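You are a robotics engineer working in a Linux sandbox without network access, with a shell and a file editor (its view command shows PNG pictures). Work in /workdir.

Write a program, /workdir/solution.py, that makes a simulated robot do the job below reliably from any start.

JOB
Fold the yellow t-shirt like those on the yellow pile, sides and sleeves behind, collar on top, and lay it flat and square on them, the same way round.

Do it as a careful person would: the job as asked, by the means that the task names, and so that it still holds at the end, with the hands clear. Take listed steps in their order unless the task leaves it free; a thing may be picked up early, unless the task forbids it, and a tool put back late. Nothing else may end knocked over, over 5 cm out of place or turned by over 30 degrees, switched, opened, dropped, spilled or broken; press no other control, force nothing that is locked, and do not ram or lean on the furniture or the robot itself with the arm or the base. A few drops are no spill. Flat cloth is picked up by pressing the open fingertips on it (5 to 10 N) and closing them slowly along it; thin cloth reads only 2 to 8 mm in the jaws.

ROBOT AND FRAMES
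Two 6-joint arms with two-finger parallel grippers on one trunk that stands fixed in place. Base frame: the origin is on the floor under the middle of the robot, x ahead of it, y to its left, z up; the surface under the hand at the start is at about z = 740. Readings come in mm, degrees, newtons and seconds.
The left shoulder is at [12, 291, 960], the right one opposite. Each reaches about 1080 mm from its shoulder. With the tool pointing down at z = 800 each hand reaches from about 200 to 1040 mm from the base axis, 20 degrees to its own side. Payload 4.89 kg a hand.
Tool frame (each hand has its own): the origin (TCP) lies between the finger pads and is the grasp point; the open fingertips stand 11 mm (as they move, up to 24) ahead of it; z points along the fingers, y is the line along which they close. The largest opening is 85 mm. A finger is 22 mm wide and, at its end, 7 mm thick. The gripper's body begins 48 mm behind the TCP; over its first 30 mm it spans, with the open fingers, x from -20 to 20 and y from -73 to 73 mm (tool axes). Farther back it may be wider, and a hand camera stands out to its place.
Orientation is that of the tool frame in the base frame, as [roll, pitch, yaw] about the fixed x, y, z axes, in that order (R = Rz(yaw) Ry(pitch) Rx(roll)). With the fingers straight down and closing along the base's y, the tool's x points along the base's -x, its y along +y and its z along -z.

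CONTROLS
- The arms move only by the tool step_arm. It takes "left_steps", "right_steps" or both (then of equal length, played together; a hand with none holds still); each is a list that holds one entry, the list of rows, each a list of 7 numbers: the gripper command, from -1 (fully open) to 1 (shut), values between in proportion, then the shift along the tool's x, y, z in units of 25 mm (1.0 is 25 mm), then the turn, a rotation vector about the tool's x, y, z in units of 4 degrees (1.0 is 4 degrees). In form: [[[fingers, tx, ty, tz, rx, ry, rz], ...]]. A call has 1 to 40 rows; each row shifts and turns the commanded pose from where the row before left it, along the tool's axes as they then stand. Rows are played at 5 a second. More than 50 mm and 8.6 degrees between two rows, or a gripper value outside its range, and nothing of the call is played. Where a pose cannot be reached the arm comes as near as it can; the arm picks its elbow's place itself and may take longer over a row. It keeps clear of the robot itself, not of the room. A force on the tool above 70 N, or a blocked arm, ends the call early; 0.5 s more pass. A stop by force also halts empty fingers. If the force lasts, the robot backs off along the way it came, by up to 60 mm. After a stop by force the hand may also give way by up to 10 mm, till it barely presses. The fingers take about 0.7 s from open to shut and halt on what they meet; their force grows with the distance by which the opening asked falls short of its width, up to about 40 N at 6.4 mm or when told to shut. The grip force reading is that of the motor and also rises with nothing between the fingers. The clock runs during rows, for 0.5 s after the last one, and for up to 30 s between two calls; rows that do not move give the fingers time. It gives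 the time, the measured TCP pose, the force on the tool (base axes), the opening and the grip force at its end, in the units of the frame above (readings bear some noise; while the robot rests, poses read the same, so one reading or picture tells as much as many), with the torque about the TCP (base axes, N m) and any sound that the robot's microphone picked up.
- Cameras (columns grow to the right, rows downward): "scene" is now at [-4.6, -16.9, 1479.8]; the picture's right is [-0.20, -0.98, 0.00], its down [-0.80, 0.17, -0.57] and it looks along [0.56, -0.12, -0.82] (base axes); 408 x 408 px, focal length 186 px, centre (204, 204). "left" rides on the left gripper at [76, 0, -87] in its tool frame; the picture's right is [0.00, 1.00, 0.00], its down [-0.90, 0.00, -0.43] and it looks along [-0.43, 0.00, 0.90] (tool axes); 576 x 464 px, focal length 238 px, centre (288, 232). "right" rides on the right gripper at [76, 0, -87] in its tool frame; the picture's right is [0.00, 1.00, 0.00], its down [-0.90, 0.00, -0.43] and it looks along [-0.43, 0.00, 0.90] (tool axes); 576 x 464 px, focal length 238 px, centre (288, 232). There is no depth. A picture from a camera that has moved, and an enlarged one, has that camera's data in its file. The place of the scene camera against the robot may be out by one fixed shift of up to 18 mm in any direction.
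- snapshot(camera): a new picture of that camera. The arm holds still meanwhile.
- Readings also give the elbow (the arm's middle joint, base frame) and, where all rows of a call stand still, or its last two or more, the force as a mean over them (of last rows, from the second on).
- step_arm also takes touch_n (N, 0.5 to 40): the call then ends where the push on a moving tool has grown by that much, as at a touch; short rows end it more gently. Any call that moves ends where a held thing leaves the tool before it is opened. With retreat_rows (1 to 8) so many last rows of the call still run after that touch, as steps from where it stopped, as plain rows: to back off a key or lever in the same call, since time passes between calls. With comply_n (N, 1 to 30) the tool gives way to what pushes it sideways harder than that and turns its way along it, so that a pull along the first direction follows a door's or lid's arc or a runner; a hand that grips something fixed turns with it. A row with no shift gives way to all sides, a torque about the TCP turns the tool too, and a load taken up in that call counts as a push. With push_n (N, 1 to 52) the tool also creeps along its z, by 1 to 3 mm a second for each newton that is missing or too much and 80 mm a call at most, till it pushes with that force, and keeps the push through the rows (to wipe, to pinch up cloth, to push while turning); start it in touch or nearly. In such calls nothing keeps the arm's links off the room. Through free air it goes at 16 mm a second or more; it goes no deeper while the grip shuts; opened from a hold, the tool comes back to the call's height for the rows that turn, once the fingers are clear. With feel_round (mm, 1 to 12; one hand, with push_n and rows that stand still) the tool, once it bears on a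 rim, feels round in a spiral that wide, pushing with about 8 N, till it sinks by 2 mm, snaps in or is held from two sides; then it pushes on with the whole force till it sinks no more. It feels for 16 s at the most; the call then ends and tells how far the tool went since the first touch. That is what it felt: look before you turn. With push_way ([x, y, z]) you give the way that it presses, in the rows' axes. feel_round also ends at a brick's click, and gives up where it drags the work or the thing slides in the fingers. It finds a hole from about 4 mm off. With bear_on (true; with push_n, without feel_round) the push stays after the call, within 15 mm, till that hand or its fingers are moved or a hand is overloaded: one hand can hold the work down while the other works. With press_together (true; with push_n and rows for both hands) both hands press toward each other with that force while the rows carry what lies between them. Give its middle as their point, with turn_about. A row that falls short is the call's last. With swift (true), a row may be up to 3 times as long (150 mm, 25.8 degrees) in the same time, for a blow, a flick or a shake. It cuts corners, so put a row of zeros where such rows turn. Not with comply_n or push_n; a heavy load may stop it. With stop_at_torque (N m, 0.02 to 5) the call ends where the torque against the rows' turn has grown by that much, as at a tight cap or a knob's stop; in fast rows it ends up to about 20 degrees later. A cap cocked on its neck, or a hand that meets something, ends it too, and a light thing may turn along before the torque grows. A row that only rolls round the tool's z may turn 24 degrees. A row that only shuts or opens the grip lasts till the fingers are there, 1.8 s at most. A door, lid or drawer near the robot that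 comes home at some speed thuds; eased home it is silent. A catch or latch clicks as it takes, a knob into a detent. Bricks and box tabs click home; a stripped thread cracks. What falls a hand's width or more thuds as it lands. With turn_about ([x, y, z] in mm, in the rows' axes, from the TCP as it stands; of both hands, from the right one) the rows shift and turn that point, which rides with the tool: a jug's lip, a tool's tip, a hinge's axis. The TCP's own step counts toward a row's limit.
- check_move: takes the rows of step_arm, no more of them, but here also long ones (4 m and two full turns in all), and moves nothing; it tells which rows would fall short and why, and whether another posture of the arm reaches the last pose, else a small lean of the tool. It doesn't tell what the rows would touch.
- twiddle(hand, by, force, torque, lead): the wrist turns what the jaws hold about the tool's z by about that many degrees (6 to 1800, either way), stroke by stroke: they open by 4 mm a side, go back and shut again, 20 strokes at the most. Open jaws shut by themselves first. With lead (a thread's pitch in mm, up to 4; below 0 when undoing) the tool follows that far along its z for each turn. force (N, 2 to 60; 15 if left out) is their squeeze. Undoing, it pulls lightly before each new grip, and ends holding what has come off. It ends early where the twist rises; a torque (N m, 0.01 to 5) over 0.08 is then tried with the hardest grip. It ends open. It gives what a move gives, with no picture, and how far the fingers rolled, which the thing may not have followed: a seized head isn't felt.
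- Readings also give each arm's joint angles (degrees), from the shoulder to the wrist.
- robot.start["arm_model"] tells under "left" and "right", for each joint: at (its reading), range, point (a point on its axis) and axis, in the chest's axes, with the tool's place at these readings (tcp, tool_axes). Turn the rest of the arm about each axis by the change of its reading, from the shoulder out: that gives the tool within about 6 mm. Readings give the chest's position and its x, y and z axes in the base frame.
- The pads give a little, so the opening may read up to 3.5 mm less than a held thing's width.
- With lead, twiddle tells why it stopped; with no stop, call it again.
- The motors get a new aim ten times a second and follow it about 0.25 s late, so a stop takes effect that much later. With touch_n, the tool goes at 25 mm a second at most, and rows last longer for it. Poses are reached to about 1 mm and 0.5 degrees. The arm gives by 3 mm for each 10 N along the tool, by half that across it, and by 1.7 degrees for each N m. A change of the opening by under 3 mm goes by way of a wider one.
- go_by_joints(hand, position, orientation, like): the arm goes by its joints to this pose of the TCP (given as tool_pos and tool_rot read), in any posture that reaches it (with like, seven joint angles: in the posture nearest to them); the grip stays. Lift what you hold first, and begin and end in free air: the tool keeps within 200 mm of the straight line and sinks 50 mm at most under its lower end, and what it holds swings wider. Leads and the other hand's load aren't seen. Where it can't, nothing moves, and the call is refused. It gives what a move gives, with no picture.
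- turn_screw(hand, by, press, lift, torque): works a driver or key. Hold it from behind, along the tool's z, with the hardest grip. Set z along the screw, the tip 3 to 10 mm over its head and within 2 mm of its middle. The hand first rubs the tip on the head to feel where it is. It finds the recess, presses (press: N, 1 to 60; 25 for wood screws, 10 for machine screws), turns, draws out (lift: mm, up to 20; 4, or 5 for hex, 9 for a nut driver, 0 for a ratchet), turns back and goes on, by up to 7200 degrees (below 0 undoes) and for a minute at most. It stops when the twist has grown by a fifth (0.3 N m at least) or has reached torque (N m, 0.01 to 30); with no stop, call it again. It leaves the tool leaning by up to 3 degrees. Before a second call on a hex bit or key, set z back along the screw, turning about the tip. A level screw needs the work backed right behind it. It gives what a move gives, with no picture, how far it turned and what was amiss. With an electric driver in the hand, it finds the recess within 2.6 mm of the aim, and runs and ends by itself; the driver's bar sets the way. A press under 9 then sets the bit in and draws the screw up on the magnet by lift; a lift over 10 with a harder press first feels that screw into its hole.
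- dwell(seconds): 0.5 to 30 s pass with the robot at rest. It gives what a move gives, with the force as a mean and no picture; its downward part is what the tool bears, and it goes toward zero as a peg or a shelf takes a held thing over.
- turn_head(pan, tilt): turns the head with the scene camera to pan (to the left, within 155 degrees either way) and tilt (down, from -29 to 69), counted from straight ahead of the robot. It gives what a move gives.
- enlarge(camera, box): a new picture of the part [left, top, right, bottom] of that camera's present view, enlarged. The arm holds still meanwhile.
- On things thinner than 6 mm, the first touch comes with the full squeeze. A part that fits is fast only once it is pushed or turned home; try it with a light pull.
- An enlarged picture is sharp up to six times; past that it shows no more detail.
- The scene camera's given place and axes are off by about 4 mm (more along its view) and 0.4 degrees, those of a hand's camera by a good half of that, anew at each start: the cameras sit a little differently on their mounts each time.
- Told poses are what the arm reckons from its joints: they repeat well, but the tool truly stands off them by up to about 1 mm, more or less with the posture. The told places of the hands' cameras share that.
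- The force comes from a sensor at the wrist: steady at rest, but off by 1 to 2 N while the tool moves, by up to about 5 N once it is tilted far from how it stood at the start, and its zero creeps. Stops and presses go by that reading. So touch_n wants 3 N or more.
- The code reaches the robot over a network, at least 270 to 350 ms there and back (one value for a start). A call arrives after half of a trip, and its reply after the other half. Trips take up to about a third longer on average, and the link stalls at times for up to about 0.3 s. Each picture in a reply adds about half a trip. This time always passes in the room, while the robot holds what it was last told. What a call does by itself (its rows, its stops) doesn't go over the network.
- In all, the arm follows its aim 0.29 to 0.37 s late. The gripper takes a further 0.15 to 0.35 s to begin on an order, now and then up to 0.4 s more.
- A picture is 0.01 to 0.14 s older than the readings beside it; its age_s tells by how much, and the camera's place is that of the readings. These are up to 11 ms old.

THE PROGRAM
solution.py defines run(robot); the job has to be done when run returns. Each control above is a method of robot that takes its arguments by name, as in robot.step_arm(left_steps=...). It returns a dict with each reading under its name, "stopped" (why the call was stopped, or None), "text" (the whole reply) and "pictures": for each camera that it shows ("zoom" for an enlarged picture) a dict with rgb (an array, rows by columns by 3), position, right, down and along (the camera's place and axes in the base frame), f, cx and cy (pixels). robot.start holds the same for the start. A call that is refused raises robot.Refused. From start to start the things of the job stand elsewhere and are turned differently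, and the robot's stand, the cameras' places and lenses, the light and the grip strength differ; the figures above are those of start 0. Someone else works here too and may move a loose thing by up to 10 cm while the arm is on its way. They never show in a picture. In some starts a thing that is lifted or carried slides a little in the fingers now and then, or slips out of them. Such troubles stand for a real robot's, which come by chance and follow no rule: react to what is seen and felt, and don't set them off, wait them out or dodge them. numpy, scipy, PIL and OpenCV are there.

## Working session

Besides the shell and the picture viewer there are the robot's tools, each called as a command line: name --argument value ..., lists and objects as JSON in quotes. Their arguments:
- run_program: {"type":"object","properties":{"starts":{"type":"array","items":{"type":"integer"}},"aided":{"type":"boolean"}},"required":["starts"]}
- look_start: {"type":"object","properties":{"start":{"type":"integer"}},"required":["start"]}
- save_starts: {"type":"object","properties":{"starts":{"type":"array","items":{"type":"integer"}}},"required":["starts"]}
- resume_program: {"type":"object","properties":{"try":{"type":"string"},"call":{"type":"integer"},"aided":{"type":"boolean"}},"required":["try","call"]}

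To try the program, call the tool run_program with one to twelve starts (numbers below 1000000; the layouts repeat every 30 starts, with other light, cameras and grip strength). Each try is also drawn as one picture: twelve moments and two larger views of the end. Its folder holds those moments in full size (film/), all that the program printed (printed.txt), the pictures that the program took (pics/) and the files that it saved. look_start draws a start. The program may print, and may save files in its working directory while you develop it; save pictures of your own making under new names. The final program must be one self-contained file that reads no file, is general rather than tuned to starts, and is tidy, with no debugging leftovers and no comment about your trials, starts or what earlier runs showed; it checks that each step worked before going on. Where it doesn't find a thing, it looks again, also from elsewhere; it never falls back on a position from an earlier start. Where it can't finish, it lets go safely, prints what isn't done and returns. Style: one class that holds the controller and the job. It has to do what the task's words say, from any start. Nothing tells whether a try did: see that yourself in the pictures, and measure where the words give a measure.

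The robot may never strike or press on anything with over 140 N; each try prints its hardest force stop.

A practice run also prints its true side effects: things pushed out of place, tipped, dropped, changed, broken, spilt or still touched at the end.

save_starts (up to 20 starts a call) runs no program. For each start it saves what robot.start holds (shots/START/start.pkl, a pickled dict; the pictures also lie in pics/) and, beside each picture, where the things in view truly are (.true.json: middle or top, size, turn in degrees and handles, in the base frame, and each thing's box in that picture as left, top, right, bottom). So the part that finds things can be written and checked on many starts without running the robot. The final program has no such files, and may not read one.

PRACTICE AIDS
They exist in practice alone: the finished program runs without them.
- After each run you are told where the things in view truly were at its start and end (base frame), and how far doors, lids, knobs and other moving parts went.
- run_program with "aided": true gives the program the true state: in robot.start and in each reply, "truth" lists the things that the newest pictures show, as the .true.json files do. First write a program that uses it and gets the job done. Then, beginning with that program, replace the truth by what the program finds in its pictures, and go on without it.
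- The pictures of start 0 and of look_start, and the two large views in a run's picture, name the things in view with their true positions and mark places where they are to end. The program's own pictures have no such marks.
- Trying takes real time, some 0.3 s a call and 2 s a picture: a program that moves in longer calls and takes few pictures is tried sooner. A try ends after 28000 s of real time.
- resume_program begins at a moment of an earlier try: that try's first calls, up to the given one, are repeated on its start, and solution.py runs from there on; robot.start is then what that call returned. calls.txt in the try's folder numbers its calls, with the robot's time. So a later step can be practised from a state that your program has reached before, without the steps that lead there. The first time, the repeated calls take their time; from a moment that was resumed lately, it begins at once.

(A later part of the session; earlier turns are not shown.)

View /workdir/dev/m.png

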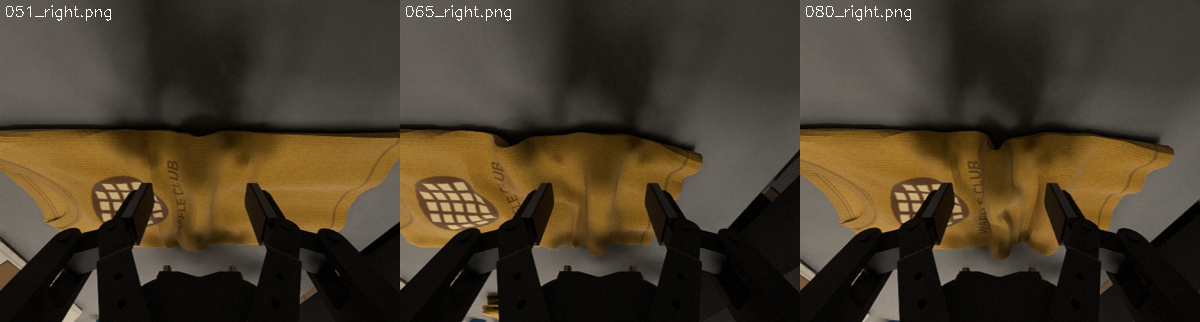

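```bash
cd /workdir; ls; ls dev; cat dev/lib.py
```

```text
__pycache__
dev
pics
runs
shots
solution.py
start0
avg.png
cams.py
col.py
e1.py
e2.py
e3.py
e4.py
e5.py
e6.py
e7.py
e8.py
kin.py
last.sh
layouts.py
lib.py
m.png
mk.sh
mont.py
ov0.png
ov1.png
ov2.png
ov3.png
overview.py
reach.py
import numpy as np, time, pickle, cv2
from scipy.spatial.transform import Rotation as Rot
np.set_printoptions(precision=1,suppress=True,linewidth=160)
TABLE=740.
UP=np.array([0,0,1.])
def R_of(rpy): return Rot.from_euler('xyz',rpy,degrees=True).as_matrix()
def rot(axis,deg):
    a=np.array(axis,float); return Rot.from_rotvec(a/np.linalg.norm(a)*np.radians(deg)).as_matrix()
def down(xdir):
    x=np.array([xdir[0],xdir[1],0.]); x/=np.linalg.norm(x); z=-UP
    return np.column_stack([x,np.cross(z,x),z])
def gcmd(w): return float(np.clip(1-2*w/85.,-1,1))
def tip(w): return 11+13*np.sqrt(max(0,1-(w/85.)**2))
class Bot:
    def __init__(s,robot):
        s.r=robot; s.s=robot.start; s.w={'left':85.,'right':85.}; s.truth=robot.start.get('truth')
    def upd(s,r):
        if 'left_tool_pos' in r: s.s=r
        if r.get('truth'): s.truth=r['truth']
        return r
    def pose(s,h): return np.array(s.s[h+'_tool_pos'],float),R_of(s.s[h+'_tool_rot'])
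    def rep(s,tag=''):
        r=s.s
        print(tag,'t',r['time_s'],'STOP '+str(r['stopped']) if r['stopped'] else '',*[f"| {h[0]} {r[h+'_tool_pos']} F{r[h+'_force']} w{r[h+'_gripper_width']} g{r[h+'_finger_force']}" for h in ('left','right')])
        extra=[l for l in r['text'].split('\n') if not l.startswith(('time_s','left_','right_','chest','head','left joints','right joints'))]
        if extra: print('    ',extra)
    def rows(s,h,path):
        p,R=s.pose(h); out=[]
        for p1,R1,w in path:
            out.append([gcmd(w),*map(float,R.T@(p1-p)/25),*map(float,np.degrees(Rot.from_matrix(R.T@R1).as_rotvec())/4)])
            p,R=p1,R1
        return out
    def play(s,paths,tag='',**kw):
        rows={h:s.rows(h,p) for h,p in paths.items()}
        n=len(next(iter(rows.values())))
        for i in range(0,n,40):
            r=s.upd(s.r.step_arm(**{h+'_steps':[v[i:i+40]] for h,v in rows.items()},**kw))
            s.rep(tag)
            if r['stopped']: break
        for h,p in paths.items(): s.w[h]=p[-1][2]
        return r
    def via(s,keys,step=40,turn=8,hold=0,tag='',**kw):
        """keys: list of {hand:(p,R[,w])}"""
        hands=list(keys[0]); cur={h:(*s.pose(h),s.w[h]) for h in hands}; paths={h:[] for h in hands}
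        for k in keys:
            n=1; rv={}
            for h in hands:
                rv[h]=Rot.from_matrix(cur[h][1].T@k[h][1]).as_rotvec()
                n=max(n,np.linalg.norm(k[h][0]-cur[h][0])/step,np.degrees(np.linalg.norm(rv[h]))/turn)
            n=int(np.ceil(n-1e-6))
            for h in hands:
                p,R,w=cur[h]; w1=k[h][2] if len(k[h])>2 else w
                for i in range(1,n+1):
                    paths[h].append((p+(np.array(k[h][0])-p)*i/n,R@Rot.from_rotvec(rv[h]*i/n).as_matrix(),w+(w1-w)*i/n))
                cur[h]=paths[h][-1]
        for h in hands: paths[h]+=[paths[h][-1]]*hold
        return s.play(paths,tag,**kw)
    def grip(s,hands,w,n=1,hold=0,tag='grip',**kw):
        paths={}
        for h in hands:
            p,R=s.pose(h); paths[h]=[(p,R,s.w[h]+(w-s.w[h])*min(1,(i+1)/n)) for i in range(n+hold)]
        return s.play(paths,tag,**kw)
    def snap(s,c): return s.upd(s.r.snapshot(camera=c))['pictures'][c]
    def zoom(s,c,box): return s.upd(s.r.enlarge(camera=c,box=[int(b) for b in box]))['pictures']['zoom']
    def scene(s,pt,half=260):
        s.sc=getattr(s,'sc',None) or s.r.start.get('pictures',{}).get('scene') or s.snap('scene')
        c=s.sc; d=np.array(pt)-c['position']; z=d@c['along']
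        u=c['cx']+c['f']*(d@c['right'])/z; v=c['cy']+c['f']*(d@c['down'])/z; r=c['f']*half/z
        return s.zoom('scene',[max(0,u-r),max(0,v-r),min(408,u+r),min(408,v+r)])
    def shirt(s):
        t=[t for t in s.truth if t['name']=='yellow t-shirt'][0]
        c=np.array(t['own_corners'],float); o=(c[0]+c[1])/2; a=np.array(t['neck'])-o; a[2]=0; a/=np.linalg.norm(a); o[2]=TABLE
        return o,a,np.cross(UP,a)
    def tell(s):
        for t in s.truth:
            if t['name']=='yellow t-shirt': print('   truth',{k:t[k] for k in t if k not in('box','name')})
def lookpose(cam,target,upish=None):
    """tool pose that puts the hand camera at cam, target seen 20 deg above picture centre, camera on the upper side"""
    cam=np.array(cam,float); d=np.array(target,float)-cam; d/=np.linalg.norm(d)
    y=np.cross(d,UP if upish is None else upish); y/=np.linalg.norm(y)
    x=np.cross(y,d); R=np.column_stack([x,y,d])@rot([0,1,0],5)
    return cam-R@np.array([76,0,-87.]),R
def proj(c,pt):
    d=np.array(pt,float)-c['position']; z=d@np.array(c['along'])
    return np.stack([c['cx']+c['f']*(d@np.array(c['right']))/z, c['cy']+c['f']*(d@np.array(c['down']))/z],-1)
H=('left','right')
MODEL=np.array([[0,166.5],[0,-166.5],[346,-252.3],[346,252.3],[434,0]])
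def fit(b,idx):
    t=[t for t in b.truth if t['name']=='yellow t-shirt'][0]
    X=np.array(t['own_corners']+[t['neck']])[idx,:2]; Mo=MODEL[idx]
    A=Mo-Mo.mean(0); B=X-X.mean(0); th=np.arctan2((A[:,0]*B[:,1]-A[:,1]*B[:,0]).sum(),(A*B).sum())
    a=np.array([np.cos(th),np.sin(th),0]); l=np.cross(UP,a)
    o=np.array([*X.mean(0),TABLE])-a*Mo.mean(0)[0]-l*Mo.mean(0)[1]
    return o,a,l
def local(b,o,a,l,tag=''):
    t=[t for t in b.truth if t['name']=='yellow t-shirt'][0]
    f=lambda P:[[round((p-o)@a),round((p-o)@l),round(p[2]-o[2])] for p in np.array(P)]
    print('  LOCAL',tag,'own',f(t['own_corners']),'neck',f([t['neck']]),'outline',f(t['corners']),'top',t['top_z']-o[2],'open',t['lies_open'])
def pile(b):
    t=max([t for t in b.truth if t['name'].startswith('folded')],key=lambda t:t['centre'][2])
    th=np.radians(t['yaw']+90); a=np.array([np.cos(th),np.sin(th),0])
    return np.array([*t['centre'][:2],t['foot_top_z'][1]]),a,np.cross(UP,a)
def pinch(b,P,R,W,F=7,up=14):
    hs=list(P)
    b.via([{h:(P[h]+UP*(tip(W)+up),R[h],W) for h in hs}],hold=1,tag='above')
    b.grip(hs,W,n=7,push_n=F,tag='press')
    b.grip(hs,0,n=8,hold=1,push_n=F,tag='close')
    return {h:b.pose(h)[0] for h in hs}
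def topview(b,c,hand='right',height=330,xdir=(-1,0)):
    R=down(xdir)@rot([0,1,0],10)
    axis=R@np.array([-.43,0,.9]); cam=np.array([c[0],c[1],TABLE+height])-R[:,0]*0
    return cam-R@np.array([76,0,-87.]),R
SG={'left':1,'right':-1}
def strip(b):
    t=[t for t in b.truth if t['name']=='yellow t-shirt'][0]
    c=np.array(t['corners']); al=c[:,0]; lo=c[np.argsort(al)[:2]].mean(0); hi=c[np.argsort(al)[2:]].mean(0)
    o=np.array([*lo[:2],TABLE]); a=hi-lo; a[2]=0; a/=np.linalg.norm(a); return o,a,np.cross(UP,a)
def pinch2(b,P,R,W,F=8,up=8,n=4,pre=[]):
    hs=list(P)
    b.via(pre+[{h:(P[h]-R[h][:,2]*(tip(W)+up+30),R[h],W) for h in hs}],tag='over')
    b.via([{h:(P[h]-R[h][:,2]*(tip(W)+up),R[h],W) for h in hs}],step=15,tag='above')
    b.grip(hs,W,n=5,push_n=F,tag='press')
    b.grip(hs,0,n=n,push_n=F,tag='close')
    return {h:b.pose(h)[0] for h in hs}
def close(b,hs,W,F,n):
    paths={}
    for h in hs:
        p,R=b.pose(h); paths[h]=[(p+R[:,0]*0.3*(i%2==0),R,W*max(0,1-(i+1)/n)) for i in range(n+4)]
    return b.play(paths,'close',push_n=F)
def pinch3(b,P,R,W,F=8,up=8,n=10,pre=[]):
    hs=list(P)
    b.via(pre+[{h:(P[h]-R[h][:,2]*(tip(W)+up+25),R[h],W) for h in hs},{h:(P[h]-R[h][:,2]*(tip(W)+up+6),R[h],W) for h in hs},{h:(P[h]-R[h][:,2]*(tip(W)+up),R[h],W) for h in hs}],tag='over')
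    b.grip(hs,W,n=6,push_n=F,tag='press')
    close(b,hs,W,F,n)
    return {h:b.pose(h)[0] for h in hs}
def sideview(b,h,pc,d,dist=260,z=70):
    cam=pc-d*dist+UP*z
    R=np.column_stack([UP,np.cross(d,UP),d])
    R=rot(np.cross(UP,d),42)@R
    return cam-R@np.array([76,0,-87.]),R
```

```bash
cd /workdir/dev; cat e3.py; echo ------; cat e6.py; echo -----; cat e8.py; cat mk.sh last.sh mont.py layouts.py col.py
```

```text
def fold(b,o,a,l,s,W=30):
    far,near=('left','right') if s>0 else ('right','left')
    u=l*s; R={h:down(-a) for h in H}
    P={far:o+a*405+u*92,near:o+a*20+u*92}
    b.via([{h:(P[h]+UP*200,R[h],W) for h in H}],tag='over')
    G=pinch(b,P,R,W)
    b.via([{h:(G[h]+UP*30-u*10,R[h]) for h in H},{h:(G[h]+UP*162-u*145,R[h]) for h in H}],step=20,hold=2,tag='lift')
    b.snap(near); local(b,o,a,l,'up')
    b.via([{h:(G[h]+UP*8+u*35,R[h]) for h in H},{h:(G[h]+UP*6+u*45,R[h]) for h in H}],step=15,hold=1,tag='lay')
    b.snap(near); local(b,o,a,l,'down')
    b.grip(H,30,n=2,hold=1)
    b.via([{h:(G[h]+UP*40+u*60,R[h]) for h in H},{h:(G[h]+UP*220+u*45,R[h]) for h in H}],step=40,tag='away')
def park(b,c):
    b.via([{'left':(np.array([500,280,1000.]),down([-1,0]),85),'right':(np.array([c[0]+130,c[1],980.]),rot([0,1,0],15)@down([-1,0]),85)}])
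    b.snap('right')
def run(robot):
    b=Bot(robot); o,a,l=b.shirt(); pc,pa,pl=pile(b)
    fold(b,o,a,l,1)
    park(b,o+a*220); o,a,l=fit(b,[1,2,4]); local(b,o,a,l,'after1')
    b.via([{'right':(np.array([650,-330,1000.]),down([-1,0]))}])
    fold(b,o,a,l,-1)
    o=o-l*45
    b.via([{'left':(np.array([350,100,1000.]),down([-1,0]))}])
    park(b,o+a*220); local(b,o,a,l,'after2'); b.scene(o+a*220,280)
    t=[t for t in b.truth if t['name']=='yellow t-shirt'][0]
    c=np.array(t['corners']); al=(c-o)@a; lo=c[np.argsort(al)[:2]].mean(0); hi=c[np.argsort(al)[2:]].mean(0)
    o=np.array([*lo[:2],TABLE]); a=hi-lo; a[2]=0; a/=np.linalg.norm(a); l=np.cross(UP,a)
    sg={'left':1,'right':-1}
    R={h:rot(a,-8*sg[h])@down(l*sg[h]) for h in H}
    P={h:o+a*212+l*sg[h]*72 for h in H}
    b.via([{h:(P[h]+UP*230+l*sg[h]*60,R[h],30) for h in H},{h:(P[h]+UP*120,R[h],30) for h in H}],tag='over')
    G=pinch(b,P,R,30,up=28)
    b.via([{h:(G[h]+UP*285,R[h]) for h in H}],step=20,hold=2,tag='lift')
    b.snap('right'); b.scene(o+a*212+UP*150,280); local(b,o,a,l,'hang')
    R={h:rot(pa,-8*sg[h])@down(pl*sg[h]) for h in H}
    def at(x,z): return {h:(pc+pa*x+pl*sg[h]*72+UP*(z+24),R[h]) for h in H}
    b.via([at(135,262)],step=25,hold=3,tag='carry')
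    b.scene(pc+UP*120,280); local(b,pc,pa,pl,'over pile')
    b.via([at(135,215),at(20,125)],step=15,tag='lay')
    b.scene(pc+UP*60,280); local(b,pc,pa,pl,'half')
    b.via([at(-100,15),at(-108,8)],step=15,hold=1,tag='lay')
    b.snap('right'); local(b,pc,pa,pl,'down')
    b.grip(H,30,n=2,hold=1)
    b.via([at(-125,40),at(-125,200)],tag='away')
    b.via([{'right':(np.array([450,-250,1000.]),down([-1,0]),85),'left':(pc+pa*80+UP*170,rot(pl,15)@down(-pa),85)}])
    b.snap('left'); local(b,pc,pa,pl,'end'); b.scene(pc,170); print(pile(b),pc)
------
def run(robot):
    b=Bot(robot); b.snap('right'); o,a,l=strip(b); pc,pa,pl=pile(b)
    sg=SG; W=70; Y=62
    R={h:rot(a,-10*sg[h])@down(l*sg[h]) for h in H}
    P={h:o+a*200+l*sg[h]*Y for h in H}
    G=pinch3(b,P,R,W,F=9,up=8,n=10,pre=[{h:(P[h]+UP*200+l*sg[h]*60,R[h],W) for h in H}])
    b.via([{h:(G[h]+UP*60+l*sg[h]*2,R[h]) for h in H},{h:(G[h]+UP*280+l*sg[h]*2,R[h]) for h in H}],step=30,tag='lift')
    R={h:rot(pa,-10*sg[h])@down(pl*sg[h]) for h in H}
    def at(x,z,y=Y+6,w=None): return {h:(pc+pa*x+pl*sg[h]*y+UP*(z+24),R[h])+(() if w is None else (w,)) for h in H}
    b.via([at(100,240)],step=35,hold=2,tag='carry')
    local(b,pc,pa,pl,'over pile')
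    b.via([at(100,200),at(-78,24),at(-86,18)],step=20,hold=1,tag='lay')
    b.snap('right'); local(b,pc,pa,pl,'down')
    b.grip(H,30,n=1,hold=1)
    b.via([at(-111,42),at(-111,70)],tag='away')
    b.snap('right'); local(b,pc,pa,pl,'released')
    for x,y in ((-98,80),(-40,82),(25,82),(80,82)):
        b.via([at(x,50,y,0),at(x,22,y,0)],step=25)
        b.grip(H,0,n=8,push_n=8,tag='press')
        b.via([at(x,50,y,0)],step=25)
        b.snap('right'); local(b,pc,pa,pl,'pressed')
    b.via([at(0,150,120,85)])
    b.via([{'right':(np.array([450,-250,1000.]),down([-1,0]),85),'left':(pc+pa*50+UP*170,rot(pl,15)@down(-pa),85)}])
    b.snap('left'); local(b,pc,pa,pl,'end'); b.scene(pc,170); print(pile(b),pc)
    b.via([{'left':(pc+UP*250,down(-pa),85),'right':(pc-pl*300+UP*200,down(pl),85)},{'left':(pc+UP*250,down(-pa),85),'right':(*sideview(b,'right',pc,pl,330,110),85)}])
    c=b.snap('right'); u=proj(c,pc+UP*10); b.zoom('right',[u[0]-130,u[1]-70,u[0]+130,u[1]+70])
-----
def run(robot):
    b=Bot(robot); b.snap('right'); o,a,l=strip(b)
    sg=SG; W=70; Y=62
    R={h:rot(a,-10*sg[h])@down(l*sg[h]) for h in H}
    for k,al in enumerate((200,110,170)):
        P={h:o+a*al+l*sg[h]*Y for h in H}
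        pre=[{h:(P[h]+UP*200+l*sg[h]*60,R[h],W) for h in H}] if k==0 else []
        b.via(pre+[{h:(P[h]-R[h][:,2]*(tip(W)+25),R[h],W) for h in H}],tag='over')
        b.via([{h:(P[h]-R[h][:,2]*(tip(W)+3),R[h],W) for h in H}],step=5,touch_n=6,tag='touch')
        b.grip(H,W,n=4,push_n=8,tag='press')
        if k==0: b.grip(H,0,n=1,hold=2,push_n=8,tag='A')
        if k==1:
            b.grip(H,16,n=6,push_n=8,tag='B1'); b.grip(H,0,n=1,hold=2,tag='B2')
        if k==2:
            b.grip(H,0,n=7,hold=2,push_n=6,tag='C1'); b.grip(H,0,n=1,hold=2,tag='C2')
        G={h:b.pose(h)[0] for h in H}
        b.via([{h:(G[h]+UP*40,R[h]) for h in H}],step=20,tag='lift')
        if k==2:
            b.grip(H,3.5,n=1,hold=1,tag='C3'); b.grip(H,0,n=1,hold=1,tag='C4')
        b.via([{h:(G[h]+UP*3,R[h]) for h in H}],step=20,tag='lower')
        b.grip(H,W,n=4,push_n=6,tag='spread')
        b.via([{h:(G[h]+UP*40,R[h]) for h in H}],step=20,tag='off')
        b.snap('right')
#!/bin/bash
cd /workdir; cat dev/lib.py "$@" > solution.py; python3 -m py_compile solution.py
#!/bin/bash
# last.sh npics cols width
cd /workdir; date; D=$(ls -d runs/* | tail -1); echo $D; python3 dev/mont.py ${2:-5} ${3:-360} $(ls $D/pics/*.png | tail -${1:-10})
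import sys, cv2, numpy as np
def mont(files,out,cols=3,w=576):
    ims=[]
    for f in files:
        im=cv2.imread(f); s=w/im.shape[1]
        im=cv2.resize(im,None,fx=s,fy=s,interpolation=cv2.INTER_AREA)
        cv2.putText(im,f.split('/')[-1],(4,16),0,0.5,(255,255,255),1)
        ims.append(im)
    rows=[]
    for i in range(0,len(ims),cols):
        g=ims[i:i+cols]; h=max(x.shape[0] for x in g)
        g=[cv2.copyMakeBorder(x,0,h-x.shape[0],0,0,0) for x in g]
        while len(g)<cols: g.append(np.zeros_like(g[0]))
        rows.append(np.hstack(g))
    cv2.imwrite(out,np.vstack(rows))
if __name__=='__main__':
    mont(sys.argv[3:],'/workdir/dev/m.png',int(sys.argv[1]),int(sys.argv[2]))
LAY=[[275.5, -211.5, 5.0, 529.0, 237.0, 11.0], [248.5, -190.0, -7.8, 451.0, 255.0, -3.0], [255.0, -334.5, 6.0, 487.0, 121.0, 2.0], [284.0, -215.5, 0.7, 479.0, 224.0, 5.0], [276.5, -258.0, 7.7, 518.0, 226.0, -14.0], [285.0, -158.0, -9.7, 618.0, 230.0, 12.0], [288.0, -214.0, -2.5, 575.0, 257.0, -10.0], [260.0, -163.5, -12.4, 582.0, 236.0, 15.0], [281.0, -292.5, -2.3, 519.0, 115.0, 18.0], [266.5, -197.5, -7.5, 428.0, 228.0, -12.0], [320.0, -180.0, -2.0, 615.0, 220.0, 8.0], [320.5, -345.5, 10.9, 594.0, 131.0, -6.0], [271.0, -239.5, 3.5, 580.0, 234.0, 12.0], [264.5, -169.0, -13.0, 630.0, 223.0, 3.0], [219.5, -162.5, -1.6, 544.0, 245.0, -5.0], [282.5, -185.0, -7.1, 573.0, 238.0, -27.0], [233.5, -208.0, 7.1, 493.0, 219.0, -5.0], [264.5, -249.0, 7.1, 576.0, 243.0, 3.0], [332.5, -223.0, 1.8, 656.0, 227.0, -24.0], [256.5, -219.0, 7.5, 493.0, 228.0, -3.0], [235.5, -193.5, -1.1, 553.0, 228.0, 2.0], [329.0, -156.0, -7.8, 657.0, 260.0, -4.0], [314.0, -166.0, 0.3, 469.0, 213.0, 14.0], [270.0, -190.5, -8.5, 498.0, 251.0, 24.0], [301.0, -169.5, 0.3, 460.0, 253.0, 3.0], [369.0, -187.5, -3.4, 649.0, 252.0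, -13.0], [268.5, -178.0, -7.4, 511.0, 245.0, 8.0], [299.5, -225.5, -0.9, 589.0, 243.0, -8.0], [295.0, -197.0, 3.2, 569.0, 232.0, -6.0], [296.0, -238.5, 2.7, 441.0, 269.0, -10.0]]
import pickle, json, numpy as np, cv2
def proj(c,P):
    d=P-np.array(c['position']); z=d@np.array(c['along'])
    return c['cx']+c['f']*(d@np.array(c['right']))/z, c['cy']+c['f']*(d@np.array(c['down']))/z
acc=0;cnt=0; pacc=0; pcnt=0
rows=[]
for s in range(40):
    st=pickle.load(open(f'shots/{s}/start.pkl','rb'))
    T=json.load(open(f'shots/{s}/pics/000_scene.true.json'))['things']
    t=[t for t in T if t['name']=='yellow t-shirt'][0]
    c=np.array(t['own_corners']); o=(c[0]+c[1])/2; a=np.array(t['neck'])-o; a[2]=0; a/=np.linalg.norm(a); l=np.cross([0,0,1],a)
    A,L=np.meshgrid(np.arange(480,-40,-1.),np.arange(290,-290,-1.),indexing='ij')
    P=o+A[...,None]*a+L[...,None]*l; P[...,2]=743
    out=[]
    for cam in ('scene','left','right'):
        p=st['pictures'][cam]; u,v=proj(p,P)
        im=cv2.remap(p['rgb'],(u-.5).astype('f4'),(v-.5).astype('f4'),cv2.INTER_LINEAR).astype(float)
        ok=(u>2)&(u<p['rgb'].shape[1]-2)&(v>2)&(v<(262 if cam!='scene' else 406))
        ins=ok&(A>20)&(A<400)&(abs(L)<130)&(abs(A-290)>70); tb=ok&(A>20)&(A<200)&(abs(L)>200)&(abs(L)<250)
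        r,g,b=im.transpose(2,0,1); sat=(r-b)/(r+5)
        if ins.sum()>500 and tb.sum()>200: out.append('%s cloth r%3.0f s%.2f g%.2f  tab r%3.0f s%5.2f'%(cam[0],np.median(r[ins]),np.median(sat[ins]),np.median((g/(r+1))[ins]),np.median(r[tb]),np.median(sat[tb])))
        if cam!='scene':
            acc=acc+ok[...,None]*im; cnt=cnt+ok
    if s%3==0: print(s,' | '.join(out))
m=(acc/np.maximum(cnt,1)[...,None]).astype('u1')
cv2.imwrite('dev/avg.png',m[:,:,::-1])
m=m.astype(float); sat=(m[...,0]-m[...,2])/(m[...,0]+5)
mask=(sat>0.55).astype('u1'); mask=cv2.morphologyEx(mask,cv2.MORPH_OPEN,np.ones((3,3)))
ct=max(cv2.findContours(mask,0,1)[0],key=len); ap=cv2.approxPolyDP(ct,1.8,True)[:,0]
print([(480-int(y),290-int(x)) for x,y in ap])
```

```bash
cd /workdir; ls runs; ls runs/008_start0 runs/008_start0/pics runs/011*/pics; cat shots/3/pics/000_scene.true.json | head -c 3000; python3 dev/mont.py 3 576 shots/3/pics/000_scene.png shots/3/pics/000_left.png shots/3/pics/000_right.png shots/8/pics/000_scene.png shots/8/pics/000_left.png shots/8/pics/000_right.png
```

```text
002_start1
004_start0
005_start0
006_start0
007_start0
008_start0
009_start0
010_start0
011_start0
012_start0
013_start0
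runs/008_start0:
calls.txt
film
film.png
pics
printed.txt
solution.py

runs/008_start0/pics:
000_left.json
000_left.png
000_right.json
000_right.png
000_scene.json
000_scene.png
008_right.json
008_right.png
011_right.json
011_right.png
017_right.json
017_right.png
026_left.json
026_left.png
029_left.json
029_left.png
036_right.json
036_right.png
037_zoom.json
037_zoom.png
045_right.json
045_right.png
046_zoom.json
046_zoom.png
049_zoom.json
049_zoom.png
051_zoom.json
051_zoom.png
054_right.json
054_right.png
059_left.json
059_left.png
060_zoom.json
060_zoom.png

runs/011_start0/pics:
038_right.json
038_right.png
039_right.json
039_right.png
049_right.json
049_right.png
053_right.json
053_right.png
058_right.json
058_right.png
063_right.json
063_right.png
068_right.json
068_right.png
073_right.json
073_right.png
076_left.json
076_left.png
077_scene.json
077_scene.png
078_zoom.json
078_zoom.png
080_right.json
080_right.png
{"time_s": 0.0, "things": [{"name": "yellow t-shirt", "centre": [515.0, -213.0, 742.0], "corners": [[282.0, -49.0, 742.0], [286.0, -382.0, 742.0], [633.0, -464.0, 743.0], [626.0, 41.0, 743.0]], "top_z": 749.0, "own_corners": [[282.0, -49.0, 742.0], [286.0, -382.0, 742.0], [633.0, -464.0, 743.0], [626.0, 41.0, 743.0]], "lies_open": 1.0, "neck": [718.0, -210.0, 742.0], "box": [178, 151, 266, 220]}, {"name": "leaflet", "centre": [882.0, 120.0, 873.0], "size": [420.0, 193.0, 265.0], "yaw": -90.0, "tilt": 0, "foot_top_z": [740.0, 1005.0], "box": [113, 91, 197, 156]}, {"name": "folded yellow t-shirt", "centre": [479.0, 224.0, 771.0], "size": [189.0, 229.0, 21.0], "yaw": -85.0, "tilt": 0, "foot_top_z": [761.0, 782.0], "box": [128, 174, 165, 212]}, {"name": "folded yellow t-shirt", "centre": [491.0, 231.0, 750.0], "size": [189.0, 229.0, 21.0], "yaw": -88.0, "tilt":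 0, "foot_top_z": [738.0, 762.0], "box": [130, 178, 164, 213]}, {"name": "leaflet", "centre": [882.0, -330.0, 873.0], "size": [420.0, 193.0, 265.0], "yaw": -90.0, "tilt": 0, "foot_top_z": [740.0, 1005.0], "box": [197, 85, 269, 148]}]}
```

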